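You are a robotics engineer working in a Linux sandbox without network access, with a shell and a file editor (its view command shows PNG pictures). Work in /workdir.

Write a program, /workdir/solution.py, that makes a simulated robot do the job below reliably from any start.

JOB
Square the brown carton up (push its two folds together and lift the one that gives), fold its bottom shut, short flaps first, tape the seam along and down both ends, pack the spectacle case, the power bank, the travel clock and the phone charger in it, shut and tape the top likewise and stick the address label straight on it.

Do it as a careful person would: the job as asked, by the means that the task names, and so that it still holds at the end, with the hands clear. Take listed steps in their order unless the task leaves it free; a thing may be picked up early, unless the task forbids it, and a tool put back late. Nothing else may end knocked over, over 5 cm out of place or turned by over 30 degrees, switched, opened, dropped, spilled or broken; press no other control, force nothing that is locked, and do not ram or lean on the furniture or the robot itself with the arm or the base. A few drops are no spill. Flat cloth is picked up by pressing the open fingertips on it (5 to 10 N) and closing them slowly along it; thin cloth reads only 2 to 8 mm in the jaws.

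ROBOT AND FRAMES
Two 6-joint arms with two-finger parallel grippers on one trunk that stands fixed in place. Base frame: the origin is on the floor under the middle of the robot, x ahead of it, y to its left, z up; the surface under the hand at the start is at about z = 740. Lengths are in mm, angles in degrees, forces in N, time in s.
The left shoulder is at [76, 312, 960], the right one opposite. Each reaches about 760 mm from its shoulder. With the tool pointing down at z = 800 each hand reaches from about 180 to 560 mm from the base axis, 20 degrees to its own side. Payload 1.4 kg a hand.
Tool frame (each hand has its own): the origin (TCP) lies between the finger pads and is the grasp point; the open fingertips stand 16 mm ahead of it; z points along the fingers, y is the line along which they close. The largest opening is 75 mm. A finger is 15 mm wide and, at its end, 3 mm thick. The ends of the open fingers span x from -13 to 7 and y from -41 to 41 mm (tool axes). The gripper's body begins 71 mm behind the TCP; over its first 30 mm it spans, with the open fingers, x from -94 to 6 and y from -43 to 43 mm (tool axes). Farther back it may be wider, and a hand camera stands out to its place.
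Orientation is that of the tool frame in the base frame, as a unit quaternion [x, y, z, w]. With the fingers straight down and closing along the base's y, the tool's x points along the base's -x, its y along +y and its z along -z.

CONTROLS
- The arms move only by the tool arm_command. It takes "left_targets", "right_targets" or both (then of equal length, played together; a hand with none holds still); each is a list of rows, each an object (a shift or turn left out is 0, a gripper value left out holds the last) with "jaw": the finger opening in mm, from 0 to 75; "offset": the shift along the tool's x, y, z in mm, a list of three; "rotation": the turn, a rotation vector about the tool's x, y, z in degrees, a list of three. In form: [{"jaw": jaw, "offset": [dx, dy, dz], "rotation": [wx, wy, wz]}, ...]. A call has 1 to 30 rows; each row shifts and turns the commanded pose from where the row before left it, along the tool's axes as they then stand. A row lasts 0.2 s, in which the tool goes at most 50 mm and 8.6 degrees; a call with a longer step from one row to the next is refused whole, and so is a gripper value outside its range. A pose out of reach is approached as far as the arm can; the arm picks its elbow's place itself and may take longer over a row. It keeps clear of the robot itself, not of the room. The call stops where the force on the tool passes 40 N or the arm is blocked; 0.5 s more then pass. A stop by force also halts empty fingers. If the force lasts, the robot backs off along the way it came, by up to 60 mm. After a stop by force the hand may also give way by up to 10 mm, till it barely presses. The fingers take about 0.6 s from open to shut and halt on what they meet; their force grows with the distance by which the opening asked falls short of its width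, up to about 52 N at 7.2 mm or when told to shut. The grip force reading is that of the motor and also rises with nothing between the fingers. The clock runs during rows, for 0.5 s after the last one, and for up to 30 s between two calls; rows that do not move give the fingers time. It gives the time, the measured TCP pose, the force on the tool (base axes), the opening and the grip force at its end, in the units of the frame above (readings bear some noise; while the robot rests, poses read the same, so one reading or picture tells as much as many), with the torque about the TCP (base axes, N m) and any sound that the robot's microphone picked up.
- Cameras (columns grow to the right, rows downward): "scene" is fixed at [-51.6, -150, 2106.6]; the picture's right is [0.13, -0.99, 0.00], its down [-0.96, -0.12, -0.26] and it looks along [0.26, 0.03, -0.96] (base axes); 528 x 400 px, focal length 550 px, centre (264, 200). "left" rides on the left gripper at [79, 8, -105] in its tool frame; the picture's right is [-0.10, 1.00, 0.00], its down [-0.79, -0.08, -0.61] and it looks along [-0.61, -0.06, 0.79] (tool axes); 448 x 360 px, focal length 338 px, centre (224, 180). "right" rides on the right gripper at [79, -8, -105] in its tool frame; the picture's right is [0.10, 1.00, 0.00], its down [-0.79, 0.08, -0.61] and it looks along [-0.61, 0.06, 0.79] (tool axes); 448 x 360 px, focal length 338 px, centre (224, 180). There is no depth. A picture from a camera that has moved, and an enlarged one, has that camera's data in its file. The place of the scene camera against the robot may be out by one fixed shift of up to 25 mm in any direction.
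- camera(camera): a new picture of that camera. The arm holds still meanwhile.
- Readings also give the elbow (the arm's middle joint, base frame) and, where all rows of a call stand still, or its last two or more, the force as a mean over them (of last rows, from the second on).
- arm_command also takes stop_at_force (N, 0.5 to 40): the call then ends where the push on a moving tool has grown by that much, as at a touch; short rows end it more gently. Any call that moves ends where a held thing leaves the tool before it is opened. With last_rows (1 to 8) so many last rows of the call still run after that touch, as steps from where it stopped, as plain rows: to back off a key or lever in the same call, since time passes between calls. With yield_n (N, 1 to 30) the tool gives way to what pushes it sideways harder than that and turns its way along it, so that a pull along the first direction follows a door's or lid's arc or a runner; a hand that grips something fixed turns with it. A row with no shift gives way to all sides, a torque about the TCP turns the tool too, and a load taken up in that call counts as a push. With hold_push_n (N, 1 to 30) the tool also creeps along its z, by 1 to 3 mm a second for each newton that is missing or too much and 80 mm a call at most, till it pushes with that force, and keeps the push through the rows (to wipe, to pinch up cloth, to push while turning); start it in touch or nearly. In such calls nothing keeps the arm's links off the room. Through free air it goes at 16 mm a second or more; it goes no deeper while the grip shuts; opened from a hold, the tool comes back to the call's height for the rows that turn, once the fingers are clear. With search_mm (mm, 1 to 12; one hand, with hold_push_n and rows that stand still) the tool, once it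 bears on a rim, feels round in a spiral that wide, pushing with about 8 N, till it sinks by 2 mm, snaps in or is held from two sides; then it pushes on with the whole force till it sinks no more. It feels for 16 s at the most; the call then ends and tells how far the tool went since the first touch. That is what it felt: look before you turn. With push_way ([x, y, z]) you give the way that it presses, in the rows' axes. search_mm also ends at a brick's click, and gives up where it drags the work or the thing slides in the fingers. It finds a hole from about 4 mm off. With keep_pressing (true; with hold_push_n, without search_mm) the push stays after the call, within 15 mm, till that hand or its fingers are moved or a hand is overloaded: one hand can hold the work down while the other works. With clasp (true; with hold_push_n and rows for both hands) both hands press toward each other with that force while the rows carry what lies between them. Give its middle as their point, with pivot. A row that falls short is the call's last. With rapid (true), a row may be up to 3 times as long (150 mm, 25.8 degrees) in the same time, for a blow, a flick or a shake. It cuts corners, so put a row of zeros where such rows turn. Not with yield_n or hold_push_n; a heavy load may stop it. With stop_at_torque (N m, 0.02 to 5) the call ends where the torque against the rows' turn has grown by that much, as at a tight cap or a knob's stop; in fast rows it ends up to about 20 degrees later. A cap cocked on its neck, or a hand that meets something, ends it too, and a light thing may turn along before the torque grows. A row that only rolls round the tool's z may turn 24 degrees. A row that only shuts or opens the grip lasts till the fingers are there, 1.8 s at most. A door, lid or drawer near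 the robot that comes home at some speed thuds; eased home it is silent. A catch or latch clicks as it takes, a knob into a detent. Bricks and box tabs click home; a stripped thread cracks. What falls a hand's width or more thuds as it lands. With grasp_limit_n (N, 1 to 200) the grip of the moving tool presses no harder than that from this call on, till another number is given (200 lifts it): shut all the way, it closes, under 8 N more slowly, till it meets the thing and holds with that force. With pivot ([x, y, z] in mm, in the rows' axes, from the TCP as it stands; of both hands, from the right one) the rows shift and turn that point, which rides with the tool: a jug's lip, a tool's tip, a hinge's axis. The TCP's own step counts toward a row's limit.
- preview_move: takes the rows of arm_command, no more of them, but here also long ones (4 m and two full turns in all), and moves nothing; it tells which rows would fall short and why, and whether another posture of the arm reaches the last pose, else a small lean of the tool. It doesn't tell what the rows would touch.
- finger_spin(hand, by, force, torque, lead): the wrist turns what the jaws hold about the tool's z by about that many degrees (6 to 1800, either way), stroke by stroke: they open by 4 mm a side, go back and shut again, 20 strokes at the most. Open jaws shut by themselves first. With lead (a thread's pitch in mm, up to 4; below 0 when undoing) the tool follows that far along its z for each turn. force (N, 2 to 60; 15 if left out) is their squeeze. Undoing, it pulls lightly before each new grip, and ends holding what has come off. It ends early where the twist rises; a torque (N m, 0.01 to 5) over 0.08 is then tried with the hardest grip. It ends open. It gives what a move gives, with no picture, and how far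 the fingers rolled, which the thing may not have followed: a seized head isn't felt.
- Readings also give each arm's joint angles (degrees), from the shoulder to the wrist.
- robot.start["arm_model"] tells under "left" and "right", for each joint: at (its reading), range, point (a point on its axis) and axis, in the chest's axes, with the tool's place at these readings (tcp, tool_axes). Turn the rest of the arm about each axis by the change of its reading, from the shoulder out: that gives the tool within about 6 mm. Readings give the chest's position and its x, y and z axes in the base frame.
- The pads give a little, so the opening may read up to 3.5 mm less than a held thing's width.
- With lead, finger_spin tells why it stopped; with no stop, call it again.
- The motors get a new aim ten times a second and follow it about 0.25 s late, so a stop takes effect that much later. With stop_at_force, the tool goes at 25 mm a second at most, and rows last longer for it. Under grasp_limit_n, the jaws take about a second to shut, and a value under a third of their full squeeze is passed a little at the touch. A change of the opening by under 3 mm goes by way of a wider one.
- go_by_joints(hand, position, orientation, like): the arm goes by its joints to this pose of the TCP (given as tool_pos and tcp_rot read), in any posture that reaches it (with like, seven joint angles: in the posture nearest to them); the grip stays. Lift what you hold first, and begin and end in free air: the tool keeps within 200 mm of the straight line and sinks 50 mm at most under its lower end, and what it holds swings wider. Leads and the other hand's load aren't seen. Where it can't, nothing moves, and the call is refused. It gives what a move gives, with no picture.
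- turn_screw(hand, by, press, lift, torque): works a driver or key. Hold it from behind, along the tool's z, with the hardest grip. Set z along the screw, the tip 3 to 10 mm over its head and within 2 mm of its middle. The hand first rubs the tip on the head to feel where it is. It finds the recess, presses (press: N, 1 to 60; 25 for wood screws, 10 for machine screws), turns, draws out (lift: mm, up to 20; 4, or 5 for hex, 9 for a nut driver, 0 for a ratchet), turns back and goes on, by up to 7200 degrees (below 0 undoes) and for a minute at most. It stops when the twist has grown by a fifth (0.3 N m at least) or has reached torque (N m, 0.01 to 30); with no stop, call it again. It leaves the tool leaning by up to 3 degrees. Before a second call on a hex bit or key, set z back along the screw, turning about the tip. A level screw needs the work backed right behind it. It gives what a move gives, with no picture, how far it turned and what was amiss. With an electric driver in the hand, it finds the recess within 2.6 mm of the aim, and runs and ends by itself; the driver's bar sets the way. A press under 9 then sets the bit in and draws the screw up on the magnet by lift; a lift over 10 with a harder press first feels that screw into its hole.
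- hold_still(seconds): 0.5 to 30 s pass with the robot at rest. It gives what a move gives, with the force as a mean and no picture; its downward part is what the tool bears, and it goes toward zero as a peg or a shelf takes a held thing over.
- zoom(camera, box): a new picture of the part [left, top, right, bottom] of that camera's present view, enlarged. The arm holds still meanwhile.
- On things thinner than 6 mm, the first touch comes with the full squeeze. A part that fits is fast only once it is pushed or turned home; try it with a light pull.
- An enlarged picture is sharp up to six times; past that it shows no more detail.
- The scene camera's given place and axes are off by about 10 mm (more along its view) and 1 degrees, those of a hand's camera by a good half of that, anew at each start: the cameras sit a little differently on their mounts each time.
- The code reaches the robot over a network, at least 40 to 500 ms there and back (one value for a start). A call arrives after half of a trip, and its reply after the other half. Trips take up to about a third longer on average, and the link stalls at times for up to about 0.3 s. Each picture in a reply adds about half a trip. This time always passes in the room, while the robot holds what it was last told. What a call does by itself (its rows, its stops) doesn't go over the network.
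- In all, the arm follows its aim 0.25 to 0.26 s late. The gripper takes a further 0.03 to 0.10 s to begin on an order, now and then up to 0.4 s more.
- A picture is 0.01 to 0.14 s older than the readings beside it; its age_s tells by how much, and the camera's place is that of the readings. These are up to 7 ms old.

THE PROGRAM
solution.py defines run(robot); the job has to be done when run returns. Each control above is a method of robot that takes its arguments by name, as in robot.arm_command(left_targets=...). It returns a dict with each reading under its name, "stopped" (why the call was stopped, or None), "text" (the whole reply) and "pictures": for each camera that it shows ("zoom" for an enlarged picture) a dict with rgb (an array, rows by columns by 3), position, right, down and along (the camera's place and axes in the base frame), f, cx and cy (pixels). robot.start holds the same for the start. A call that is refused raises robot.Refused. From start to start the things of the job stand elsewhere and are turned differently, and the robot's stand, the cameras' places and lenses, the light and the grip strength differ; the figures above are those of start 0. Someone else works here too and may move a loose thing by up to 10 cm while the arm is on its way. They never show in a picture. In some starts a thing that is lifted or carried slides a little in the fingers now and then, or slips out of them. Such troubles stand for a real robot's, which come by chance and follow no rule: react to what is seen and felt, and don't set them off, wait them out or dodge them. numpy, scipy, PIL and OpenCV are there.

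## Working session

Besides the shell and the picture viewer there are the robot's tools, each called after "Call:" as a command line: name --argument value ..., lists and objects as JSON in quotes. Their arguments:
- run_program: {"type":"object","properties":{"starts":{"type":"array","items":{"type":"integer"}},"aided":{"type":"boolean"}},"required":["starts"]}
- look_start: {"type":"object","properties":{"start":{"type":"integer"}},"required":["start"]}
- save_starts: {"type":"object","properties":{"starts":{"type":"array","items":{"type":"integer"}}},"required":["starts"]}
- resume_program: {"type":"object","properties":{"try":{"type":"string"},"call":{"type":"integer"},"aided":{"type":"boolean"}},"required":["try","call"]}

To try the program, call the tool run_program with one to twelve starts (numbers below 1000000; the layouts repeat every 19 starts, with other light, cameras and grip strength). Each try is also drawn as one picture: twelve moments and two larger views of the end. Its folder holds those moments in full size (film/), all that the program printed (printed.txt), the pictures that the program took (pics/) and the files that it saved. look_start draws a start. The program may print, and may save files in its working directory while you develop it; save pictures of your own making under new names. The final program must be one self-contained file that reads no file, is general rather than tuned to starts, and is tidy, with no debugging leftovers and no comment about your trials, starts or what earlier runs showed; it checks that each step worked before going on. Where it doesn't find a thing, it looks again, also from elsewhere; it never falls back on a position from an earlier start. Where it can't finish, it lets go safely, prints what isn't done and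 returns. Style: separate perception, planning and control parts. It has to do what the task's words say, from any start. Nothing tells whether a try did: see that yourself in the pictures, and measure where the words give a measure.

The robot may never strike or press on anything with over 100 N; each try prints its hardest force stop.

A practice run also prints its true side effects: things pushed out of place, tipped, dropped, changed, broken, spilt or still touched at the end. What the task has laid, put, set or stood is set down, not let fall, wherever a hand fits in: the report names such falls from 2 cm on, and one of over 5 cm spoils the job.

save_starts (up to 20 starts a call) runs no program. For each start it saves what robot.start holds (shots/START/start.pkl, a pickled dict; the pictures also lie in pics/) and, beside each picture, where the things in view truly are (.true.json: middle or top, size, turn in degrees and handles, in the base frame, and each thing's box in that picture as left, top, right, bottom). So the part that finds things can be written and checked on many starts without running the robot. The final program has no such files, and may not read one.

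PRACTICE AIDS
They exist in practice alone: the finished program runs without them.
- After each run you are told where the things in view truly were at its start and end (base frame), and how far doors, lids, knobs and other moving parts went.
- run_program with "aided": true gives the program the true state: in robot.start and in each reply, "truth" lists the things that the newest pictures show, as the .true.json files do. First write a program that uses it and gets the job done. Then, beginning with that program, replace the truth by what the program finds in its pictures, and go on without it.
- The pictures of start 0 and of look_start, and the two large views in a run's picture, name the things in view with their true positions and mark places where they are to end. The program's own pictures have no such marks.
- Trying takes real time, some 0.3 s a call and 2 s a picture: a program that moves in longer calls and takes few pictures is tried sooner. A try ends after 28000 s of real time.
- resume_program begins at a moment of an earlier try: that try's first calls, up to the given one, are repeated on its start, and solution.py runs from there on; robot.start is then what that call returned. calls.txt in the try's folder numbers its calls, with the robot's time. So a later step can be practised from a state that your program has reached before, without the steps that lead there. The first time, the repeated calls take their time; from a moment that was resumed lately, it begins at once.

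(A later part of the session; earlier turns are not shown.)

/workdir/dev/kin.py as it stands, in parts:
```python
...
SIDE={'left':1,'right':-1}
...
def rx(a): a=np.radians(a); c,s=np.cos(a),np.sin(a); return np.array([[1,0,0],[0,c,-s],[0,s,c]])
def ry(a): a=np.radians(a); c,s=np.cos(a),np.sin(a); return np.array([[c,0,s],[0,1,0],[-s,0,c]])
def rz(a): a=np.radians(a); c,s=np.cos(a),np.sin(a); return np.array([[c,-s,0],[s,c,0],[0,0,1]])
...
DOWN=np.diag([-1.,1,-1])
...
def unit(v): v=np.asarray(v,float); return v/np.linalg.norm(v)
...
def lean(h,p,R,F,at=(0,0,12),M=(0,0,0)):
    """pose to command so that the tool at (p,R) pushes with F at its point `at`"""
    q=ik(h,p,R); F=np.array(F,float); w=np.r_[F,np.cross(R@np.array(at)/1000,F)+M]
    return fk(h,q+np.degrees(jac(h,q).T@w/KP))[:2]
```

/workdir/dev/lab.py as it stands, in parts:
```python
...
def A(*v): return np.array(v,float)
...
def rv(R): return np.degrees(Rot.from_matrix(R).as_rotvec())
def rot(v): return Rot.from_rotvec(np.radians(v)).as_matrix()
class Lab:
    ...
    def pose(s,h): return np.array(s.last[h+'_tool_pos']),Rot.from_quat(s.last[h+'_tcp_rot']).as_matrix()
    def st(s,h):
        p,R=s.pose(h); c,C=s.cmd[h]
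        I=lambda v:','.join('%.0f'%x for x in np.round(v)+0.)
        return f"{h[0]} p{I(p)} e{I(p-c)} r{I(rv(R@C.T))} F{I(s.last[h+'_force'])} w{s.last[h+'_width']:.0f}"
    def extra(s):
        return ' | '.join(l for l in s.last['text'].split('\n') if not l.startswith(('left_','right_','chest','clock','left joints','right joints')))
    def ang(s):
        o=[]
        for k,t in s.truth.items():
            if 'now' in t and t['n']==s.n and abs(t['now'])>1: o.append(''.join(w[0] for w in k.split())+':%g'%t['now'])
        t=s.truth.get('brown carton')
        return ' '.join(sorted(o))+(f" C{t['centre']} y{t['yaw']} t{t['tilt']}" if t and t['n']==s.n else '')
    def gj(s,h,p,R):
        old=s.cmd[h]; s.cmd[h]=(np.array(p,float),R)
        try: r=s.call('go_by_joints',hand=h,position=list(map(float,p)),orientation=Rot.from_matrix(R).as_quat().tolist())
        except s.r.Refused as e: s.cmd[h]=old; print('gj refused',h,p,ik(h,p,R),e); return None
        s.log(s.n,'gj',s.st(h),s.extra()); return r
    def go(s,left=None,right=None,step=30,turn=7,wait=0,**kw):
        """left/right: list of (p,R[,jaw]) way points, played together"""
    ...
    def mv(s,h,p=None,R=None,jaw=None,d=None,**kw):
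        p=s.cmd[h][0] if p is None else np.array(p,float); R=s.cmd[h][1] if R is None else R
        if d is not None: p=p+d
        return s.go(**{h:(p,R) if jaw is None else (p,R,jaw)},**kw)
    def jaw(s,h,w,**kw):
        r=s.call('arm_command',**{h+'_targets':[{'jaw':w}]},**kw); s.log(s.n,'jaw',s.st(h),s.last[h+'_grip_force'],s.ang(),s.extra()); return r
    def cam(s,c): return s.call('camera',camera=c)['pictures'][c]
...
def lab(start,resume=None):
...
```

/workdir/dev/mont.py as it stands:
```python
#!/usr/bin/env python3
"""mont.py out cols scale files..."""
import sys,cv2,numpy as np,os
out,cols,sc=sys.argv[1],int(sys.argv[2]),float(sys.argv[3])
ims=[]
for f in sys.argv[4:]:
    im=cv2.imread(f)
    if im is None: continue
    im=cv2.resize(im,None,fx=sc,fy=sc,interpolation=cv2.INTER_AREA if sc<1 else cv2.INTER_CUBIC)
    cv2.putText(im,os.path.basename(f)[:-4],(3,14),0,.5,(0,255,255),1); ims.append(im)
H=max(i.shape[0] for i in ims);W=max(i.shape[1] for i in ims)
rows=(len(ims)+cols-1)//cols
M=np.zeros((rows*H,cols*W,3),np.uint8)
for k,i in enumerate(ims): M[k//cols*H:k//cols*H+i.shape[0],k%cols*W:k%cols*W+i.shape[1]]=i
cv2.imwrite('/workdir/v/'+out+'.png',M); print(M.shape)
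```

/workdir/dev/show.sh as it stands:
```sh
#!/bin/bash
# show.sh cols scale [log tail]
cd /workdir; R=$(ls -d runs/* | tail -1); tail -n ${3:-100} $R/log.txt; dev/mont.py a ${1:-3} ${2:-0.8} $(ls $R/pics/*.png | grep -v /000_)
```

Call:
run_program --starts '[9]' --aided true

```text
start 9: the program ran to its end; ended at 130 s after 67 calls; force stops 2, the hardest at 40 N; side effects: none; picture: runs/012_start9/film.png
truly, at the start (base frame, mm): spectacle case middle [219.0, 194.0, 757.0], turned 149.0 degrees; brown carton inside top [295.0, -145.0, 818.0], turned -90.0 degrees; power bank middle [363.0, 45.0, 751.0], turned 102.0 degrees; travel clock middle [380.0, 220.0, 753.0], turned 115.0 degrees; phone charger middle [497.0, 243.0, 754.0], turned 21.0 degrees; address label middle [510.0, 120.0, 815.0], turned -90.0 degrees; brown carton left bottom flap middle [255.0, -110.0, 748.0], turned to 0.0 degrees (shut 90.0, open 0.0); brown carton left wall middle [340.0, -110.0, 748.0], turned to 2.0 degrees (shut 90.0, open 0.0); brown carton front bottom flap middle [251.0, -145.0, 742.0], turned to 0.0 degrees (shut 90.0, open 0.0); brown carton left top flap middle [425.0, -110.0, 748.0], turned to 0.0 degrees (shut 90.0, open 0.0); brown carton back wall middle [340.0, -295.0, 751.0], turned to 178.0 degrees (shut 90.0, open 0.0); brown carton back bottom flap middle [251.0, -295.0, 751.0], turned to 0.0 degrees (shut 90.0, open 0.0); brown carton front top flap middle [429.0, -145.0, 742.0], turned to 0.0 degrees (shut 90.0, open 0.0); brown carton back top flap middle [429.0, -295.0, 751.0], turned to 0.0 degrees (shut 90.0, open 0.0); carton leaflet middle [569.0, -210.0, 883.0], turned -90.0 degrees; label feeder middle [536.0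, 120.0, 777.0], turned -90.0 degrees
truly, at the end (base frame, mm): spectacle case middle [219.0, 194.0, 757.0], turned 149.0 degrees; brown carton inside top [288.0, -187.0, 818.0], turned -89.0 degrees; power bank middle [363.0, 45.0, 751.0], turned 102.0 degrees; travel clock middle [380.0, 220.0, 753.0], turned 115.0 degrees; phone charger middle [497.0, 243.0, 754.0], turned 21.0 degrees; address label middle [510.0, 120.0, 815.0], turned -90.0 degrees; brown carton right wall middle [337.0, -371.0, 744.0], turned to 2.0 degrees (shut 90.0, open 0.0); brown carton left wall middle [332.0, -151.0, 748.0], turned to 2.0 degrees (shut 90.0, open 0.0); brown carton back wall middle [336.0, -336.0, 751.0], turned to 178.0 degrees (shut 90.0, open 0.0); brown carton left bottom flap middle [247.0, -153.0, 748.0], turned to 0.0 degrees (shut 90.0, open 0.0); brown carton left top flap middle [417.0, -149.0, 748.0], turned to 0.0 degrees (shut 90.0, open 0.0); brown carton back top flap middle [425.0, -334.0, 751.0], turned to 0.0 degrees (shut 90.0, open 0.0); brown carton front bottom flap middle [244.0, -188.0, 742.0], turned to 0.0 degrees (shut 90.0, open 0.0); brown carton front top flap middle [421.0, -184.0, 742.0], turned to 0.0 degrees (shut 90.0, open 0.0); brown carton back bottom flap middle [247.0, -338.0, 751.0], turned to 0.0 degrees (shut 90.0, open 0.0); red tape gun middle [363.0, -634.0, 769.0], turned 9.0 degrees
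truly, parts that move: brown carton left bottom flap turns from 90 (shut) to 0 (open) degrees: 0 at the start, 0 to 0 on the way, 0 at the end; brown carton left wall turns from 90 (shut) to 0 (open) degrees: 2 at the start, 2 to 2 on the way, 2 at the end; brown carton front bottom flap turns from 90 (shut) to 0 (open) degrees: 0 at the start, 0 to 0 on the way, 0 at the end; brown carton left top flap turns from 90 (shut) to 0 (open) degrees: 0 at the start, 0 to 0 on the way, 0 at the end; brown carton back wall turns from 90 (shut) to 0 (open) degrees: 178 at the start, 178 to 178 on the way, 178 at the end; brown carton back bottom flap turns from 90 (shut) to 0 (open) degrees: 0 at the start, 0 to 0 on the way, 0 at the end; brown carton front top flap turns from 90 (shut) to 0 (open) degrees: 0 at the start, 0 to 0 on the way, 0 at the end; brown carton back top flap turns from 90 (shut) to 0 (open) degrees: 0 at the start, 0 to 0 on the way, 0 at the end
12 STOP stopped in row 8 (left hand): the force on the tool passed its limit at 40 N (the readings are from after the stop); the commanded pose is now the measured one
UNREACH 18 ('right', array([ 323.4, -331.7,  852.7]), array([-32.3,  59.5,  88.1,  93.5,  37.8, -40.3]))
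UNREACH 20 ('right', array([ 323.6, -337.1,  848.1]), array([-32.7,  59.4,  87.4,  92.4,  39.1, -40.3]))
25 STOP stopped in row 3 (right hand): the force on the tool passed its limit at 40 N (the readings are from after the stop); the commanded pose is now the measured one
UNREACH 27 ('right', array([ 323.7, -332.1,  854.6]), array([-32.3,  59.1,  88. ,  93.7,  37.9, -40.4]))
UNREACH 29 ('right', array([ 323.9, -337.6,  850.2]), array([-32.7,  59. ,  87.4,  92.6,  39.2, -40.4]))
UNREACH 36 ('right', array([ 323.9, -332.4,  855.9]), array([-32.3,  58.9,  88. ,  93.8,  38. , -40.4]))
UNREACH 38 ('right', array([ 324.1, -337.9,  851.5]), array([-32.7,  58.8,  87.3,  92.7,  39.2, -40.4]))
UNREACH 45 ('right', array([ 324.1, -332.7,  857.2]), array([-32.3,  58.6,  88. ,  93.9,  38. , -40.4]))
UNREACH 47 ('right', array([ 324.2, -338.2,  852.9]), array([-32.7,  58.5,  87.3,  92.9,  39.3, -40.4]))
UNREACH 54 ('right', array([ 324.2, -333. ,  858.5]), array([-32.3,  58.4,  88. ,  94. ,  38.1, -40.4]))
UNREACH 56 ('right', array([ 324.4, -338.5,  854.2]), array([-32.7,  58.3,  87.3,  93. ,  39.3, -40.5]))
UNREACH 63 ('right', array([ 324.4, -333.3,  859.9]), array([-32.3,  58.1,  87.9,  94.2,  38.2, -40.5]))
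UNREACH 65 ('right', array([ 324.6, -338.8,  855.6]), array([-32.7,  58. ,  87.3,  93.1,  39.4, -40.5]))
real 77 calls 67
```

```bash
/workdir/dev/show.sh 3 0.8 | tail -n +9 | cut -c1-130
```

```text
9 l p337,-12,752 e2,-2,6 r0,0,0 F-3,2,5 w0 ; r p337,-432,751 e2,-2,5 r0,-1,1 F-3,2,3 w0 bw:178 lw:2 
12 l p340,-33,756 e5,37,10 r0,0,0 F0,1,1 w0 ; r p336,-446,751 e1,24,5 r1,0,0 F3,-3,-1 w0 bw:178 lw:2 C[340.0, -166.0, 742.0] y-89.
hr 0
13 l p338,-66,753 e3,4,7 r0,0,0 F-3,6,4 w0 ; r p337,-468,764 e2,2,3 r0,-1,0 F2,-1,-1 w0 bw:178 lw:2 C[337.0, -186.0, 742.0] y-89.0
14 r p335,-467,751 e0,3,5 r0,0,0 F-3,3,2 w0 bw:178 lw:2 C[337.0, -187.0, 742.0] y-89.0 t0 stops so far: 1, the hardest at 40 N
15 r p337,-459,752 e2,-19,6 r-3,-2,0 F2,-11,4 w0 bw:178 lw:2 C[337.0, -187.0, 742.0] y-89.0 t0 stops so far: 1, the hardest at 40 
16 l p338,-69,754 e-2,42,-24 r8,4,3 F1,12,4 w0 ; r p337,-457,752 e13,-56,-24 r-14,-8,3 F-3,-10,1 w0 bw:178 lw:2 C[337.0, -187.0, 7
17 l p338,-69,755 e-3,43,-27 r9,4,3 F-1,12,5 w0 ; r p337,-457,759 e11,-54,-35 r-13,-7,3 F0,-12,-4 w0 bw:178 lw:2 C[337.0, -187.0, 
18 l p338,-73,758 e8,118,-117 r30,11,12 F-2,29,4 w0 ; r p336,-451,770 e13,-120,-83 r-32,-22,12 F-2,-24,2 w0 bw:178 lw:2 C[337.0, -
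20 l p335,-66,754 e-6,47,-27 r9,4,3 F3,3,2 w0 ; r p335,-456,771 e10,-53,-23 r-13,-7,4 F2,-7,-1 w0 bw:178 lw:2 rw:2 stops so far: 1
21 l p337,-63,753 e0,19,-4 r2,1,2 F3,-3,0 w0 ; r p340,-461,757 e9,-31,-3 r-7,-5,3 F-4,3,1 w0 bw:178 lw:2 rw:2 stops so far: 1, the
hr 3
22 l p338,-61,752 e2,9,6 r0,0,1 F-1,-2,2 w0 ; r p348,-494,763 e13,-24,-1 r-6,-5,2 F-4,6,1 w0 bw:178 lw:2 rw:2 stops so far: 1, the
23 r p350,-496,754 e15,-26,5 r-6,-5,2 F-3,5,2 w0 bw:178 lw:2 rw:2 stops so far: 1, the hardest at 40 N
24 r p351,-492,754 e16,-52,5 r-9,-7,2 F2,-9,5 w0 bw:178 lw:2 rw:2 stops so far: 1, the hardest at 40 N
25 l p337,-64,754 e-3,47,-25 r8,4,4 F0,0,-1 w0 ; r p352,-481,755 e27,-80,-24 r-20,-13,6 F3,-2,-1 w0 bw:178 lw:2 rw:2 stops so far:
26 l p343,-108,782 e2,5,0 r1,0,1 F-1,2,2 w0 ; r p327,-410,797 e1,-6,0 r-1,-1,0 F-1,0,1 w0 bw:178 lw:2 rw:2 stops so far: 2, the ha
27 l p334,-160,831 e4,31,-46 r9,3,4 F2,-2,-3 w0 ; r p325,-361,832 e1,-29,-23 r-8,-7,3 F1,-1,0 w0 bw:178 lw:2 rw:2 right hand out o
29 l p336,-80,766 e-5,33,-16 r7,2,3 F-2,0,1 w0 ; r p334,-431,782 e8,-27,-15 r-6,-5,3 F3,-1,-2 w0 bw:178 lw:2 stops so far: 2, the 
30 l p334,-56,753 e-2,26,-4 r4,1,2 F0,-2,1 w0 ; r p344,-462,761 e14,-32,-2 r-7,-6,2 F-3,4,2 w0 bw:178 lw:2 stops so far: 2, the ha
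hr 5
31 l p335,-53,752 e0,17,6 r2,0,2 F2,-4,2 w0 ; r p352,-502,766 e16,-32,0 r-7,-6,3 F-4,4,0 w0 bw:178 lw:2 stops so far: 2, the harde
32 r p351,-503,755 e16,-33,4 r-7,-6,3 F-6,7,3 w0 bw:178 lw:2 stops so far: 2, the hardest at 40 N
33 r p352,-498,755 e17,-58,4 r-10,-7,2 F3,-9,5 w0 bw:178 lw:2 stops so far: 2, the hardest at 40 N
34 l p334,-66,758 e-7,44,-21 r9,3,4 F-1,3,2 w0 ; r p335,-440,770 e10,-39,-11 r-8,-6,3 F-4,2,0 w0 bw:178 lw:2 stops so far: 2, the 
35 l p336,-71,761 e-5,42,-21 r8,3,3 F-2,2,2 w0 ; r p333,-437,780 e7,-34,-18 r-8,-5,3 F2,-3,-2 w0 bw:178 lw:2 stops so far: 2, the 
36 l p335,-161,838 e5,30,-39 r9,3,4 F0,1,-1 w0 ; r p325,-362,834 e1,-30,-22 r-9,-7,3 F-1,-1,1 w0 bw:178 lw:2 stops so far: 2, the 
38 l p338,-81,769 e-3,31,-13 r6,2,3 F0,-1,2 w0 ; r p331,-430,783 e5,-26,-15 r-6,-4,3 F2,0,-2 w0 bw:178 lw:2 stops so far: 2, the h
39 l p334,-56,753 e-2,26,-4 r5,1,2 F0,-1,3 w0 ; r p343,-461,763 e13,-31,-2 r-7,-6,3 F-3,5,2 w0 bw:178 lw:2 stops so far: 2, the ha
hr 7
40 l p335,-53,752 e0,17,6 r2,0,2 F-2,-2,4 w0 ; r p351,-502,768 e16,-32,0 r-7,-6,3 F-5,6,1 w0 bw:178 lw:2 stops so far: 2, the hard
41 r p351,-503,756 e16,-33,3 r-7,-5,3 F-3,4,0 w0 bw:178 lw:2 stops so far: 2, the hardest at 40 N
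42 r p352,-498,755 e17,-58,2 r-10,-7,2 F2,-10,4 w0 bw:178 lw:2 stops so far: 2, the hardest at 40 N
43 l p336,-68,759 e-4,43,-20 r8,3,3 F-2,3,2 w0 ; r p336,-442,771 e11,-40,-11 r-9,-7,3 F-1,0,2 w0 bw:178 lw:2 stops so far: 2, the 
44 l p337,-71,762 e-4,41,-21 r8,3,3 F-3,2,1 w0 ; r p333,-438,781 e7,-34,-19 r-7,-5,3 F2,-2,-1 w0 bw:178 lw:2 stops so far: 2, the 
45 l p334,-161,838 e4,30,-40 r9,3,4 F-1,1,-2 w0 ; r p325,-362,834 e1,-29,-23 r-9,-7,3 F1,-1,-1 w0 bw:178 lw:2 stops so far: 2, the
47 l p338,-82,770 e-3,31,-13 r6,2,3 F0,0,2 w0 ; r p332,-430,785 e5,-26,-16 r-6,-4,3 F0,0,-2 w0 bw:178 lw:2 stops so far: 2, the ha
48 l p334,-56,753 e-3,27,-4 r5,1,3 F0,-2,2 w0 ; r p344,-463,764 e13,-32,-3 r-7,-5,3 F-2,3,2 w0 bw:178 lw:2 stops so far: 2, the ha
hr 9
49 l p334,-52,752 e-1,18,6 r2,0,2 F-2,-1,4 w0 ; r p351,-502,769 e16,-32,-1 r-7,-6,2 F-5,5,2 w0 bw:178 lw:2 stops so far: 2, the ha
50 r p351,-503,758 e16,-33,3 r-7,-5,2 F-4,5,2 w0 bw:178 lw:2 stops so far: 2, the hardest at 40 N
51 r p353,-495,755 e18,-55,0 r-10,-7,3 F3,-8,3 w0 bw:178 lw:2 stops so far: 2, the hardest at 40 N
52 l p336,-69,760 e-4,42,-20 r8,2,3 F-2,3,2 w0 ; r p335,-441,774 e10,-39,-10 r-8,-6,3 F-3,2,1 w0 bw:178 lw:2 stops so far: 2, the 
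53 l p337,-72,762 e-4,41,-21 r8,2,4 F-2,2,1 w0 ; r p332,-438,783 e6,-34,-19 r-7,-5,3 F3,-4,-3 w0 bw:178 lw:2 stops so far: 2, the 
54 l p334,-162,839 e4,30,-41 r9,3,4 F-1,1,-1 w0 ; r p325,-363,836 e1,-30,-22 r-9,-7,3 F-1,-1,2 w0 bw:178 lw:2 stops so far: 2, the
56 l p339,-83,771 e-2,30,-12 r6,1,3 F-1,-1,1 w0 ; r p332,-430,787 e6,-26,-15 r-6,-4,2 F0,0,-2 w0 bw:178 lw:2 stops so far: 2, the 
57 l p334,-56,753 e-3,26,-4 r4,1,2 F0,-3,2 w0 ; r p344,-463,766 e14,-33,-3 r-7,-6,2 F-1,2,1 w0 bw:178 lw:2 stops so far: 2, the ha
hr 11
58 l p334,-53,752 e0,17,6 r2,0,2 F-2,-2,4 w0 ; r p350,-502,772 e16,-32,0 r-7,-6,2 F-4,4,1 w0 bw:178 lw:2 stops so far: 2, the hard
59 r p351,-503,760 e16,-33,3 r-7,-6,3 F-2,4,2 w0 bw:178 lw:2 stops so far: 2, the hardest at 40 N
60 r p352,-491,755 e17,-51,-2 r-9,-7,3 F4,-8,3 w0 bw:178 lw:2 stops so far: 2, the hardest at 40 N
61 l p337,-70,761 e-4,41,-19 r8,3,3 F-1,1,2 w0 ; r p336,-441,775 e11,-39,-11 r-9,-7,3 F-2,0,2 w0 bw:178 lw:2 stops so far: 2, the 
62 l p337,-72,762 e-4,41,-20 r8,3,3 F-2,3,3 w0 ; r p333,-439,786 e7,-35,-18 r-7,-5,3 F2,-4,-1 w0 bw:178 lw:2 stops so far: 2, the 
63 l p334,-164,842 e5,28,-38 r8,3,4 F1,0,0 w0 ; r p324,-362,837 e-1,-29,-23 r-8,-7,3 F0,-1,0 w0 bw:178 lw:2 stops so far: 2, the h
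65 l p338,-82,771 e-3,31,-12 r6,2,3 F-1,1,1 w0 ; r p333,-432,790 e6,-28,-14 r-6,-4,3 F3,-2,-3 w0 bw:178 lw:2 stops so far: 2, the 
66 l p333,-57,753 e-3,26,-4 r4,1,2 F-1,-1,3 w0 ; r p344,-464,768 e13,-33,-3 r-7,-5,3 F-4,4,1 w0 bw:178 lw:2 stops so far: 2, the h
(960, 1266, 3)
```

View /workdir/v/a.png

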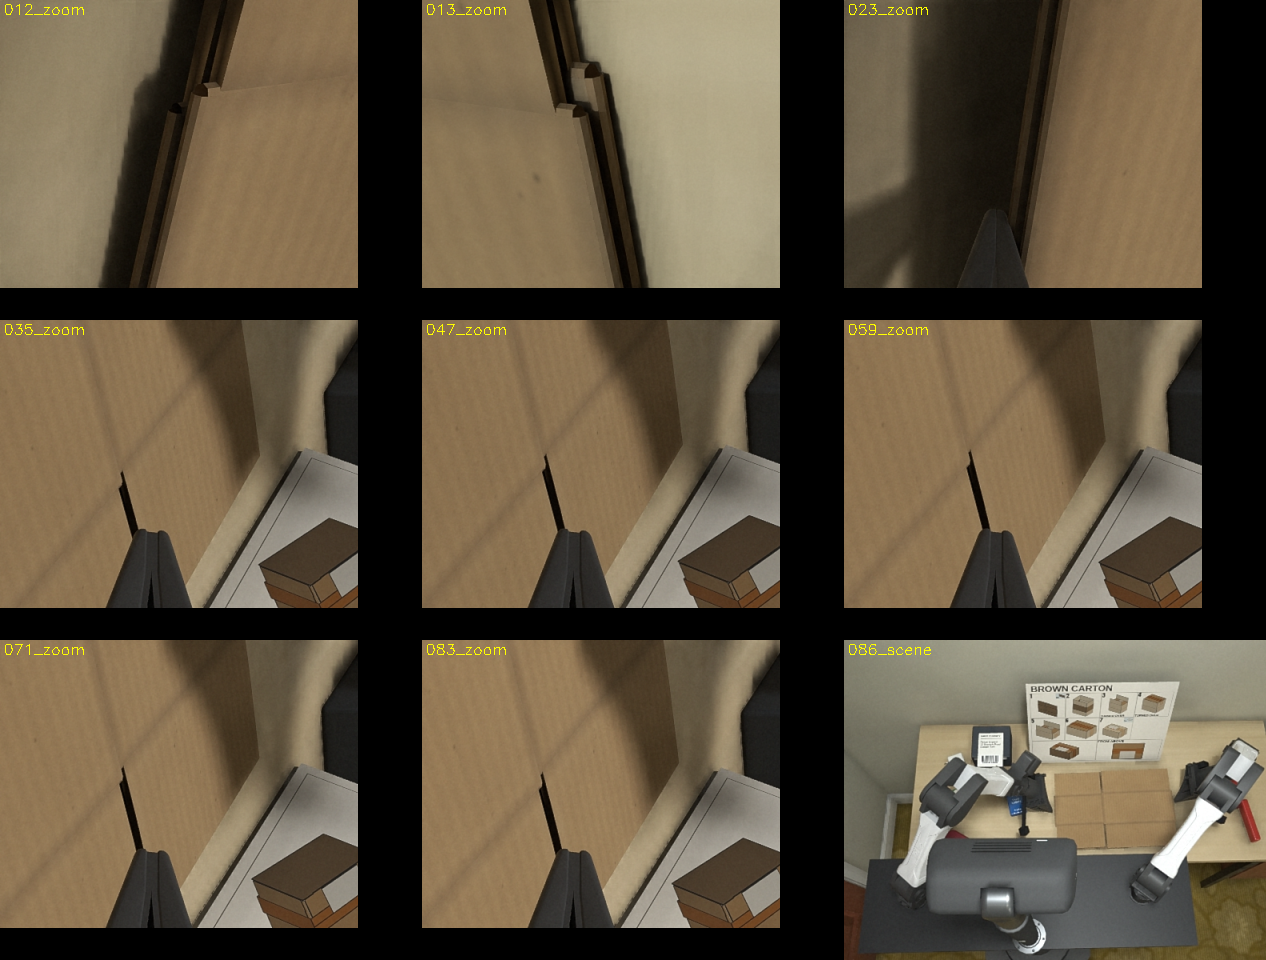

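```bash
cd /workdir; python3 - <<'EOF'
s=open('/workdir/dev/lab.py').read()
s=s.replace("'left joints','right joints')","'left joints','right joints','stops so far')")
s=s.replace("""f" C{t['centre']} y{t['yaw']} t{t['tilt']}\"""","""" C%d,%d,%d y%d t%d"%(*t['centre'],t['yaw'],t['tilt'])""")
open('/workdir/dev/lab.py','w').write(s)
EOF
cat > solution.py <<'EOF'
import sys; sys.path.insert(0,'/workdir/dev')
from lab import *
@lab(9)
def run(L):
    h='right'; R=rz(8)@DOWN
    L.gj(h,[320,-563,860],R); L.mv(h,[320,-563,765],step=15); L.jaw(h,0); L.mv(h,[300,-670,775]); L.jaw(h,60); L.mv(h,d=[0,0,100])
    L.jaw('left',0);L.jaw('right',0)
    for tl,tr,hl,hr in ((35,35,0,4),(35,35,0,7),(35,35,2,9),(17,17,0,0),(5,30,0,0),(35,5,0,0)):
        RL=rx(-tl)@ry(-10)@DOWN; RR=rx(tr)@ry(-10)@DOWN
        c=A(*L.truth['inside']['top']); x=c[0]+45; yl=c[1]+110; yr=c[1]-260
        L.gj('right',[x,yr-30,800],RR); L.gj('left',[x,yl+25,800],RL)
        L.go(left=([x,yl+25,745],RL),right=([x,yr-30,745],RR),step=15)
        zl=L.pose('left')[0][2]+hl; zr=L.pose('right')[0][2]+hr
        for i in range(2):
            L.go(left=(L.cmd['left'][0]+[0,-3,zl-L.pose('left')[0][2]+5*(i==0)],RL),right=(L.cmd['right'][0]+[0,3,zr-L.pose('right')[0][2]+5*(i==0)],RR),step=15)
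        L.go(left=(L.cmd['left'][0]+[0,-22,0],RL),right=(L.cmd['right'][0]+[0,28,0],RR),step=5)
        Pl=L.pose('left')[0];Pr=L.pose('right')[0]
        print(tl,tr,'h',round(Pl[2]-zl+hl,1),round(Pr[2]-zr+hr,1))
        def both(F,zl,zr,**kw):
            pl=Pl+[0,0,zl]; pr=Pr+[0,0,zr]; u=unit(pl-pr)
            L.go(left=lean('left',pl,RL,-F*u+A(0,0,-1)),right=lean('right',pr,RR,F*u),step=10,turn=3,**kw)
        both(12,0,0);both(15,0,25);both(38,0,25,wait=10)
        print('   ',L.n,L.st('left'),L.st('right'),L.ang())
        if L.truth['left wall']['now']>5: break
        both(12,0,25);both(2,0,0)
        L.go(left=(Pl+[0,15,30],RL),right=(Pr+[0,-15,30],RR))
    L.cam('scene')
EOF
```

```text
(no output)
```

Call:
run_program --starts '[9]' --aided true

```text
start 9: the program ran to its end; ended at 143 s after 81 calls; force stops 3, the hardest at 40 N; side effects: none; picture: runs/013_start9/film.png
truly, at the start (base frame, mm): spectacle case middle [219.0, 194.0, 757.0], turned 149.0 degrees; brown carton inside top [295.0, -145.0, 818.0], turned -90.0 degrees; power bank middle [363.0, 45.0, 751.0], turned 102.0 degrees; travel clock middle [380.0, 220.0, 753.0], turned 115.0 degrees; phone charger middle [497.0, 243.0, 754.0], turned 21.0 degrees; address label middle [510.0, 120.0, 815.0], turned -90.0 degrees; brown carton left bottom flap middle [255.0, -110.0, 748.0], turned to 0.0 degrees (shut 90.0, open 0.0); brown carton left wall middle [340.0, -110.0, 748.0], turned to 2.0 degrees (shut 90.0, open 0.0); brown carton front bottom flap middle [251.0, -145.0, 742.0], turned to 0.0 degrees (shut 90.0, open 0.0); brown carton left top flap middle [425.0, -110.0, 748.0], turned to 0.0 degrees (shut 90.0, open 0.0); brown carton back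 wall middle [340.0, -295.0, 751.0], turned to 178.0 degrees (shut 90.0, open 0.0); brown carton back bottom flap middle [251.0, -295.0, 751.0], turned to 0.0 degrees (shut 90.0, open 0.0); brown carton front top flap middle [429.0, -145.0, 742.0], turned to 0.0 degrees (shut 90.0, open 0.0); brown carton back top flap middle [429.0, -295.0, 751.0], turned to 0.0 degrees (shut 90.0, open 0.0); carton leaflet middle [569.0, -210.0, 883.0], turned -90.0 degrees; label feeder middle [536.0, 120.0, 777.0], turned -90.0 degrees
truly, at the end (base frame, mm): spectacle case middle [219.0, 194.0, 757.0], turned 149.0 degrees; brown carton inside top [286.0, -103.0, 818.0], turned -94.0 degrees; power bank middle [363.0, 45.0, 751.0], turned 102.0 degrees; travel clock middle [380.0, 220.0, 753.0], turned 115.0 degrees; phone charger middle [497.0, 243.0, 754.0], turned 21.0 degrees; address label middle [510.0, 120.0, 815.0], turned -90.0 degrees; brown carton left wall middle [333.0, -72.0, 750.0], turned to 3.6 degrees (shut 90.0, open 0.0); brown carton left bottom flap middle [249.0, -65.0, 750.0], turned to -0.0 degrees (shut 90.0, open 0.0); brown carton front bottom flap middle [242.0, -100.0, 742.0], turned to 0.4 degrees (shut 90.0, open 0.0); brown carton left top flap middle [418.0, -78.0, 750.0], turned to 0.1 degrees (shut 90.0, open 0.0); brown carton front top flap middle [419.0, -114.0, 742.0], turned to 0.2 degrees (shut 90.0, open 0.0); brown carton right wall middle [316.0, -291.0, 747.0], turned to 3.6 degrees (shut 90.0, open 0.0); brown carton right top flap middle [401.0, -298.0, 747.0], turned to 0.0 degrees (shut 90.0, open 0.0); red tape gun middle [363.0, -634.0, 769.0], turned 9.0 degrees; brown carton back wall middle [319.0, -256.0, 755.0], turned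 to 176.4 degrees (shut 90.0, open 0.0); brown carton back top flap middle [408.0, -263.0, 755.0], turned to 0.1 degrees (shut 90.0, open 0.0)
truly, parts that move: brown carton left bottom flap turns from 90 (shut) to 0 (open) degrees: 0 at the start, -0.1 to 0 on the way, -0 at the end; brown carton left wall turns from 90 (shut) to 0 (open) degrees: 2 at the start, 2 to 10.3 on the way, 3.6 at the end; brown carton front bottom flap turns from 90 (shut) to 0 (open) degrees: 0 at the start, 0 to 0.5 on the way, 0.4 at the end; brown carton left top flap turns from 90 (shut) to 0 (open) degrees: 0 at the start, 0 to 0.1 on the way, 0.1 at the end; brown carton back wall turns from 90 (shut) to 0 (open) degrees: 178 at the start, 169.7 to 178 on the way, 176.4 at the end; brown carton back bottom flap turns from 90 (shut) to 0 (open) degrees: 0 at the start, 0 to 0.1 on the way, 0.1 at the end; brown carton front top flap turns from 90 (shut) to 0 (open) degrees: 0 at the start, 0 to 0.3 on the way, 0.2 at the end; brown carton back top flap turns from 90 (shut) to 0 (open) degrees: 0 at the start, 0 to 0.1 on the way, 0.1 at the end
35 35 h 1.7 0.8
17 STOP stopped in row 15 (left hand): the force on the tool passed its limit at 40 N (the readings are from after the stop); the commanded pose is now the measured one
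    17 l p336,-26,754 e0,0,0 r0,0,0 F-3,0,2 w0 r p342,-421,772 e0,0,0 r0,0,0 F1,-1,-1 w0 bw:178 lw:2
35 35 h 0.2 6.8
29 STOP stopped in row 16 (right hand): the force on the tool passed its limit at 40 N (the readings are from after the stop); the commanded pose is now the measured one
    29 l p333,-28,752 e0,0,0 r0,0,0 F-3,3,1 w0 r p346,-424,788 e0,0,0 r0,0,0 F2,-2,0 w0 bw:177.9 lw:2.1
35 35 h 2.1 13.0
    41 l p320,-172,925 e0,3,-10 r1,1,0 F0,2,0 w0 r p298,-292,877 e1,-3,0 r-1,-1,0 F0,0,2 w0 bw:178 lw:2
17 17 h 1.0 1.1
53 STOP stopped in row 18 (left hand): the arm was blocked (hand on something outside); the commanded pose is now the measured one
    53 l p331,-48,770 e0,0,0 r0,0,0 F-5,7,2 w0 r p333,-448,785 e0,0,0 r0,0,0 F0,-1,2 w0 bw:177.8 lw:2.2
5 30 h 1.0 0.4
65 STOP stopped in row 16 (left hand): the arm was blocked (hand on something outside); the commanded pose is now the measured one
    65 l p323,-54,770 e0,0,0 r0,0,0 F-6,7,1 w0 r p335,-452,785 e0,0,0 r0,0,0 F0,-1,1 w0 bw:178 lw:2
71 STOP stopped in row 4 (right hand): the force on the tool passed its limit at 40 N (the readings are from after the stop); the commanded pose is now the measured one
35 5 h 12.1 0.9
    77 l p307,-218,956 e3,3,-3 r1,0,1 F0,2,-1 w0 r p250,-271,837 e2,-4,-1 r-1,-1,0 F0,-1,1 w0 bw:176.4 lw:3.6
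real 88 calls 81
```

```bash
cd /workdir; tail -n 11 runs/013_start9/log.txt | cut -c1-250; sed -n '65,81p' runs/013_start9/calls.txt | tr '\n' ';'
```

```text
70 gj l p324,-51,795 e-1,-1,-5 r1,0,0 F4,-4,-1 w0 
71 l p324,-51,752 e-1,-1,7 r0,0,0 F2,-1,-2 w0 ; r p328,-479,758 e3,-4,13 r0,-1,0 F0,1,1 w0 bw:178 lw:2 stopped in row 4 (right hand): the force on the tool passed its limit at 40 N (the readings are from after the stop); the commanded pose is now the
72 l p323,-52,755 e0,2,-2 r0,0,0 F1,0,-2 w0 ; r p326,-476,758 e-2,0,-4 r0,0,0 F0,-2,-1 w0 bw:178 lw:2 
73 l p324,-54,756 e0,4,1 r0,0,0 F-2,2,-1 w0 ; r p328,-473,758 e0,0,-4 r0,0,0 F3,-4,-2 w0 bw:178 lw:2 
74 l p327,-80,764 e4,-1,10 r-1,-1,0 F-5,6,3 w0 ; r p327,-447,759 e-1,-2,-4 r0,0,0 F2,-4,-2 w0 bw:177.8 lw:2.2 
75 l p332,-128,803 e1,5,-6 r1,0,0 F3,0,-1 w0 ; r p303,-387,762 e4,-6,1 r-1,-1,0 F-4,0,2 w0 bw:176.9 lw:3.1 
76 l p333,-144,824 e1,5,-6 r1,0,1 F3,-2,-4 w0 ; r p288,-367,782 e-5,0,-6 r0,1,0 F-3,1,-3 w0 bw:176.4 lw:3.6 
77 l p307,-218,956 e3,3,-3 r1,0,1 F0,2,-1 w0 ; r p250,-271,837 e2,-4,-1 r-1,-1,0 F0,-1,1 w0 bw:176.4 lw:3.6 
78 l p333,-140,828 e0,-5,14 r-1,-1,0 F-3,2,2 w0 ; r p298,-378,782 e-2,4,-3 r0,1,0 F0,2,0 w0 bw:176.4 lw:3.6 
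79 l p330,-94,782 e4,-8,15 r-2,-1,0 F0,0,1 w0 ; r p322,-433,760 e-1,3,2 r0,0,0 F0,0,0 w0 bw:176.4 lw:3.6 
80 l p329,-70,797 e2,-4,3 r-1,0,0 F2,-3,-5 w0 ; r p324,-458,783 e-3,4,-6 r1,1,0 F-1,3,-1 w0 bw:176.4 lw:3.6 
65 111.2 s arm_command;66 114.0 s arm_command;67 116.5 s arm_command;68 117.8 s arm_command;69 119.0 s go_by_joints;70 120.2 s go_by_joints;71 121.8 s arm_command;72 122.8 s arm_command;73 123.6 s arm_command;74 125.5 s arm_command;75 127.8 s arm_command;76 129.3 s arm_command;77 135.2 s arm_command;78 139.5 s arm_command;79 141.6 s arm_command;80 142.7 s arm_command;81 142.9 s camera;
```

```bash
cd /workdir; cat > solution.py <<'EOF'
import sys; sys.path.insert(0,'/workdir/dev')
from lab import *
@lab(9,('013_start9',73))
def run(L):
    H={e['n']:e for e in pickle.load(open('/workdir/runs/013_start9/hist.pkl','rb'))}
    for n in (74,75,76):
        c0=dict(L.cmd); c1=H[n]['cmd']
        for k in range(1,6):
            w={h:(c0[h][0]+(c1[h][0]-c0[h][0])*k/5,c0[h][1]@rot(rv(c0[h][1].T@c1[h][1])*k/5)) for h in SIDE}
            L.go(**w,step=8)
        L.cam('left');L.cam('right')
EOF
```

```text
(no output)
```

Call:
resume_program --try "013_start9" --call 73 --aided true

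```text
start 9: the program ran to its end; ended at 140 s after 21 calls; force stops 3, the hardest at 40 N; side effects: none; picture: runs/014_start9/film.png
truly, at the start (base frame, mm): spectacle case middle [219.0, 194.0, 757.0], turned 149.0 degrees; brown carton inside top [295.0, -145.0, 818.0], turned -90.0 degrees; power bank middle [363.0, 45.0, 751.0], turned 102.0 degrees; travel clock middle [380.0, 220.0, 753.0], turned 115.0 degrees; phone charger middle [497.0, 243.0, 754.0], turned 21.0 degrees; address label middle [510.0, 120.0, 815.0], turned -90.0 degrees; brown carton left bottom flap middle [255.0, -110.0, 748.0], turned to 0.0 degrees (shut 90.0, open 0.0); brown carton left wall middle [340.0, -110.0, 748.0], turned to 2.0 degrees (shut 90.0, open 0.0); brown carton front bottom flap middle [251.0, -145.0, 742.0], turned to 0.0 degrees (shut 90.0, open 0.0); brown carton left top flap middle [425.0, -110.0, 748.0], turned to 0.0 degrees (shut 90.0, open 0.0); brown carton back wall middle [340.0, -295.0, 751.0], turned to 178.0 degrees (shut 90.0, open 0.0); brown carton back bottom flap middle [251.0, -295.0, 751.0], turned to 0.0 degrees (shut 90.0, open 0.0); brown carton front top flap middle [429.0, -145.0, 742.0], turned to 0.0 degrees (shut 90.0, open 0.0); brown carton back top flap middle [429.0, -295.0, 751.0], turned to 0.0 degrees (shut 90.0, open 0.0); carton leaflet middle [569.0, -210.0, 883.0], turned -90.0 degrees; label feeder middle [536.0, 120.0, 777.0], turned -90.0 degrees
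truly, at the end (base frame, mm): spectacle case middle [219.0, 194.0, 757.0], turned 149.0 degrees; brown carton inside top [288.0, -103.0, 818.0], turned -95.0 degrees; power bank middle [363.0, 45.0, 751.0], turned 102.0 degrees; travel clock middle [380.0, 220.0, 753.0], turned 115.0 degrees; phone charger middle [497.0, 243.0, 754.0], turned 21.0 degrees; address label middle [510.0, 120.0, 815.0], turned -90.0 degrees; brown carton right wall middle [318.0, -291.0, 746.0], turned to 3.6 degrees (shut 90.0, open 0.0); brown carton left wall middle [335.0, -72.0, 750.0], turned to 3.6 degrees (shut 90.0, open 0.0); brown carton right bottom flap middle [233.0, -285.0, 746.0], turned to 0.0 degrees (shut 90.0, open 0.0); brown carton back wall middle [321.0, -256.0, 755.0], turned to 176.4 degrees (shut 90.0, open 0.0); brown carton front bottom flap middle [244.0, -100.0, 742.0], turned to 0.4 degrees (shut 90.0, open 0.0); brown carton front top flap middle [421.0, -114.0, 742.0], turned to 0.2 degrees (shut 90.0, open 0.0); brown carton left top flap middle [420.0, -78.0, 750.0], turned to 0.1 degrees (shut 90.0, open 0.0); brown carton left bottom flap middle [251.0, -65.0, 750.0], turned to -0.0 degrees (shut 90.0, open 0.0); brown carton back bottom flap middle [232.0, -249.0, 755.0], turned to 0.1 degrees (shut 90.0, open 0.0); brown carton back top flap middle [409.0, -263.0, 755.0], turned to 0.1 degrees (shut 90.0, open 0.0)
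truly, parts that move: brown carton left bottom flap turns from 90 (shut) to 0 (open) degrees: 0 at the start, -0.1 to 0 on the way, -0 at the end; brown carton left wall turns from 90 (shut) to 0 (open) degrees: 2 at the start, 2 to 10.3 on the way, 3.6 at the end; brown carton front bottom flap turns from 90 (shut) to 0 (open) degrees: 0 at the start, 0 to 0.5 on the way, 0.4 at the end; brown carton left top flap turns from 90 (shut) to 0 (open) degrees: 0 at the start, 0 to 0.1 on the way, 0.1 at the end; brown carton back wall turns from 90 (shut) to 0 (open) degrees: 178 at the start, 169.7 to 178 on the way, 176.4 at the end; brown carton back bottom flap turns from 90 (shut) to 0 (open) degrees: 0 at the start, 0 to 0.1 on the way, 0.1 at the end; brown carton front top flap turns from 90 (shut) to 0 (open) degrees: 0 at the start, 0 to 0.3 on the way, 0.2 at the end; brown carton back top flap turns from 90 (shut) to 0 (open) degrees: 0 at the start, 0 to 0.1 on the way, 0.1 at the end
real 11 calls 94
```

```bash
/workdir/dev/show.sh 6 0.5 | cut -c1-150
```

```text
74 l p326,-60,760 e2,2,5 r0,0,0 F2,0,-2 w0 ; r p326,-466,758 e-2,1,-5 r1,0,0 F3,-2,-2 w0 bw:178 lw:2 
75 l p326,-66,763 e3,0,8 r-1,-1,0 F-5,4,2 w0 ; r p327,-460,758 e-1,1,-4 r1,0,0 F2,-3,-2 w0 bw:178 lw:2 
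76 l p328,-72,766 e5,-1,11 r-1,-1,0 F-2,4,2 w0 ; r p326,-454,758 e-2,1,-4 r1,0,0 F2,-3,-3 w0 bw:178 lw:2 
77 l p328,-76,765 e4,0,10 r-1,-1,0 F-2,4,1 w0 ; r p326,-451,758 e-2,-1,-4 r0,0,0 F2,-3,-2 w0 bw:177.9 lw:2.1 
78 l p328,-80,764 e4,-1,10 r-1,-1,0 F-1,4,3 w0 ; r p327,-446,759 e-1,-1,-4 r0,0,0 F3,-4,-1 w0 bw:177.8 lw:2.2 
81 l p327,-86,768 e2,4,3 r1,0,0 F-1,2,0 w0 ; r p323,-437,759 e1,-5,-3 r-1,0,0 F0,-2,1 w0 bw:177.6 lw:2.4 rw:2.4 C326,-168,742 y-88 t0 
82 l p327,-95,774 e0,6,-2 r1,0,0 F1,2,-1 w0 ; r p318,-425,759 e1,-6,-3 r-1,0,0 F1,0,-1 w0 bw:177.4 lw:2.6 rw:2.6 C326,-155,742 y-89 t0 
83 l p329,-105,783 e1,6,-5 r1,0,0 F1,0,1 w0 ; r p313,-413,759 e2,-6,-2 r-2,-1,0 F1,-1,-1 w0 bw:177.1 lw:2.9 rw:2.9 C328,-143,742 y-90 t0 
84 l p331,-115,792 e1,7,-6 r1,0,0 F0,1,-2 w0 ; r p308,-400,761 e3,-6,0 r-1,-1,0 F1,-2,-1 w0 bw:176.8 lw:3.2 rw:3.2 C329,-130,742 y-91 t0 
85 l p333,-126,804 e1,7,-6 r1,0,0 F0,0,-3 w0 ; r p303,-388,762 e4,-6,1 r-2,-1,0 F2,-1,0 w0 bw:176.8 lw:3.2 rw:3.2 C331,-117,742 y-93 t0 
88 l p332,-131,808 e1,5,-5 r1,0,0 F0,0,-4 w0 ; r p298,-382,764 e0,-4,-2 r-1,0,0 F-4,1,1 w0 bw:176.7 lw:3.3 rw:3.3 
89 l p334,-135,813 e3,5,-5 r1,0,1 F-1,1,-1 w0 ; r p294,-378,766 e-3,-3,-5 r-1,1,0 F0,-2,-5 w0 bw:176.5 lw:3.5 rw:3.5 
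90 l p333,-137,816 e1,5,-6 r1,0,1 F2,-1,-4 w0 ; r p293,-374,772 e-2,-2,-5 r0,0,0 F-2,1,-1 w0 bw:176.4 lw:3.6 rw:3.6 
91 l p333,-139,819 e1,6,-6 r1,0,0 F0,0,-3 w0 ; r p290,-370,776 e-4,0,-6 r0,1,0 F0,0,-2 w0 bw:176.4 lw:3.6 rw:3.6 
92 l p333,-143,823 e1,6,-7 r1,0,0 F0,0,-3 w0 ; r p289,-367,783 e-4,-1,-5 r0,1,0 F2,-3,-3 w0 bw:176.4 lw:3.6 rw:3.6 
(180, 1344, 3)
```

View /workdir/v/a.png

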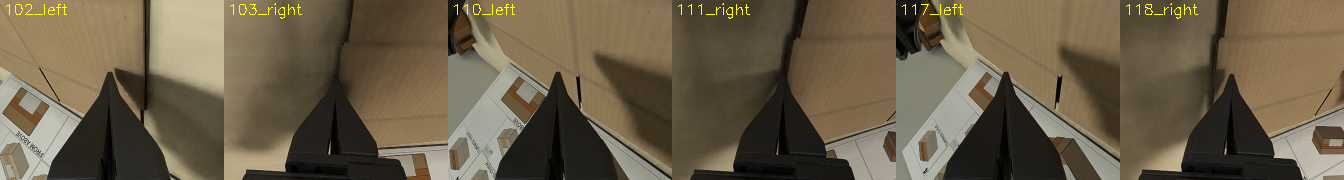

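```bash
cd /workdir; cat > solution.py <<'EOF'
import sys; sys.path.insert(0,'/workdir/dev')
from lab import *
@lab(9,('013_start9',8))
def run(L):
    for tl,tr,hl,hr in ((17,17,0,0),):
        RL=rx(-tl)@ry(-10)@DOWN; RR=rx(tr)@ry(-10)@DOWN
        c=A(*L.truth['inside']['top']); x=c[0]+45; yl=c[1]+110; yr=c[1]-260
        L.gj('right',[x,yr-30,800],RR); L.gj('left',[x,yl+25,800],RL)
        L.go(left=([x,yl+25,747],RL),right=([x,yr-30,747],RR),step=8)
        zl=L.pose('left')[0][2]+hl; zr=L.pose('right')[0][2]+hr
        for i in range(2):
            L.go(left=(L.cmd['left'][0]+[0,-3,zl-L.pose('left')[0][2]+5*(i==0)],RL),right=(L.cmd['right'][0]+[0,3,zr-L.pose('right')[0][2]+5*(i==0)],RR),step=15)
        L.go(left=(L.cmd['left'][0]+[0,-22,0],RL),right=(L.cmd['right'][0]+[0,28,0],RR),step=5)
        Pl=L.pose('left')[0];Pr=L.pose('right')[0]
        def both(F,zl,zr,**kw):
            pl=Pl+[0,0,zl]; pr=Pr+[0,0,zr]; u=unit(pl-pr)
            L.go(left=lean('left',pl,RL,-F*u+A(0,0,-1)),right=lean('right',pr,RR,F*u),step=10,turn=3,**kw)
        both(8,0,0);both(8,0,12);both(8,0,25,wait=20)
        for F in (15,20,25,28,31,34,37):
            both(F,0,25,wait=20)
            if L.truth['left wall']['now']>5 or L.last['stopped']: break
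    L.cam('scene')
EOF
```

```text
(no output)
```

Call:
resume_program --try "013_start9" --call 8 --aided true

```text
start 9: the program ran to its end; ended at 41 s after 12 calls; force stops 0; side effects: lost carton is still touched; picture: runs/015_start9/film.png
truly, at the start (base frame, mm): spectacle case middle [219.0, 194.0, 757.0], turned 149.0 degrees; brown carton inside top [295.0, -145.0, 818.0], turned -90.0 degrees; power bank middle [363.0, 45.0, 751.0], turned 102.0 degrees; travel clock middle [380.0, 220.0, 753.0], turned 115.0 degrees; phone charger middle [497.0, 243.0, 754.0], turned 21.0 degrees; address label middle [510.0, 120.0, 815.0], turned -90.0 degrees; brown carton left bottom flap middle [255.0, -110.0, 748.0], turned to 0.0 degrees (shut 90.0, open 0.0); brown carton left wall middle [340.0, -110.0, 748.0], turned to 2.0 degrees (shut 90.0, open 0.0); brown carton front bottom flap middle [251.0, -145.0, 742.0], turned to 0.0 degrees (shut 90.0, open 0.0); brown carton left top flap middle [425.0, -110.0, 748.0], turned to 0.0 degrees (shut 90.0, open 0.0); brown carton back wall middle [340.0, -295.0, 751.0], turned to 178.0 degrees (shut 90.0, open 0.0); brown carton back bottom flap middle [251.0, -295.0, 751.0], turned to 0.0 degrees (shut 90.0, open 0.0); brown carton front top flap middle [429.0, -145.0, 742.0], turned to 0.0 degrees (shut 90.0, open 0.0); brown carton back top flap middle [429.0, -295.0, 751.0], turned to 0.0 degrees (shut 90.0, open 0.0); carton leaflet middle [569.0, -210.0, 883.0], turned -90.0 degrees; label feeder middle [536.0, 120.0, 777.0], turned -90.0 degrees
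truly, at the end (base frame, mm): spectacle case middle [219.0, 194.0, 757.0], turned 149.0 degrees; brown carton inside top [293.0, -152.0, 819.0], turned -90.0 degrees; power bank middle [363.0, 45.0, 751.0], turned 102.0 degrees; travel clock middle [380.0, 220.0, 753.0], turned 115.0 degrees; phone charger middle [497.0, 243.0, 754.0], turned 21.0 degrees; address label middle [510.0, 120.0, 815.0], turned -90.0 degrees; brown carton left wall middle [338.0, -117.0, 748.0], turned to 2.0 degrees (shut 90.0, open 0.0); brown carton right wall middle [337.0, -338.0, 744.0], turned to 2.0 degrees (shut 90.0, open 0.0); brown carton left top flap middle [423.0, -117.0, 748.0], turned to 0.0 degrees (shut 90.0, open 0.0); brown carton left bottom flap middle [253.0, -117.0, 748.0], turned to 0.0 degrees (shut 90.0, open 0.0); brown carton back wall middle [338.0, -302.0, 751.0], turned to 178.0 degrees (shut 90.0, open 0.0); brown carton back top flap middle [426.0, -302.0, 751.0], turned to 0.1 degrees (shut 90.0, open 0.0); brown carton front top flap middle [427.0, -153.0, 742.0], turned to -0.0 degrees (shut 90.0, open 0.0); brown carton front bottom flap middle [249.0, -152.0, 742.0], turned to -0.0 degrees (shut 90.0, open 0.0); brown carton back bottom flap middle [249.0, -302.0, 751.0], turned to 0.1 degrees (shut 90.0, open 0.0); red tape gun middle [363.0, -634.0, 769.0], turned 9.0 degrees
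truly, parts that move: brown carton left bottom flap turns from 90 (shut) to 0 (open) degrees: 0 at the start, 0 to 0 on the way, 0 at the end; brown carton left wall turns from 90 (shut) to 0 (open) degrees: 2 at the start, 2 to 2 on the way, 2 at the end; brown carton front bottom flap turns from 90 (shut) to 0 (open) degrees: 0 at the start, 0 to 0 on the way, -0 at the end; brown carton left top flap turns from 90 (shut) to 0 (open) degrees: 0 at the start, 0 to 0 on the way, 0 at the end; brown carton back wall turns from 90 (shut) to 0 (open) degrees: 178 at the start, 178 to 178 on the way, 178 at the end; brown carton back bottom flap turns from 90 (shut) to 0 (open) degrees: 0 at the start, 0 to 0.1 on the way, 0.1 at the end; brown carton front top flap turns from 90 (shut) to 0 (open) degrees: 0 at the start, 0 to 0 on the way, -0 at the end; brown carton back top flap turns from 90 (shut) to 0 (open) degrees: 0 at the start, 0 to 0.1 on the way, 0.1 at the end
19 STOP stopped in row 24 (left hand): the arm was blocked (hand on something outside); the commanded pose is now the measured one
real 18 calls 20
```

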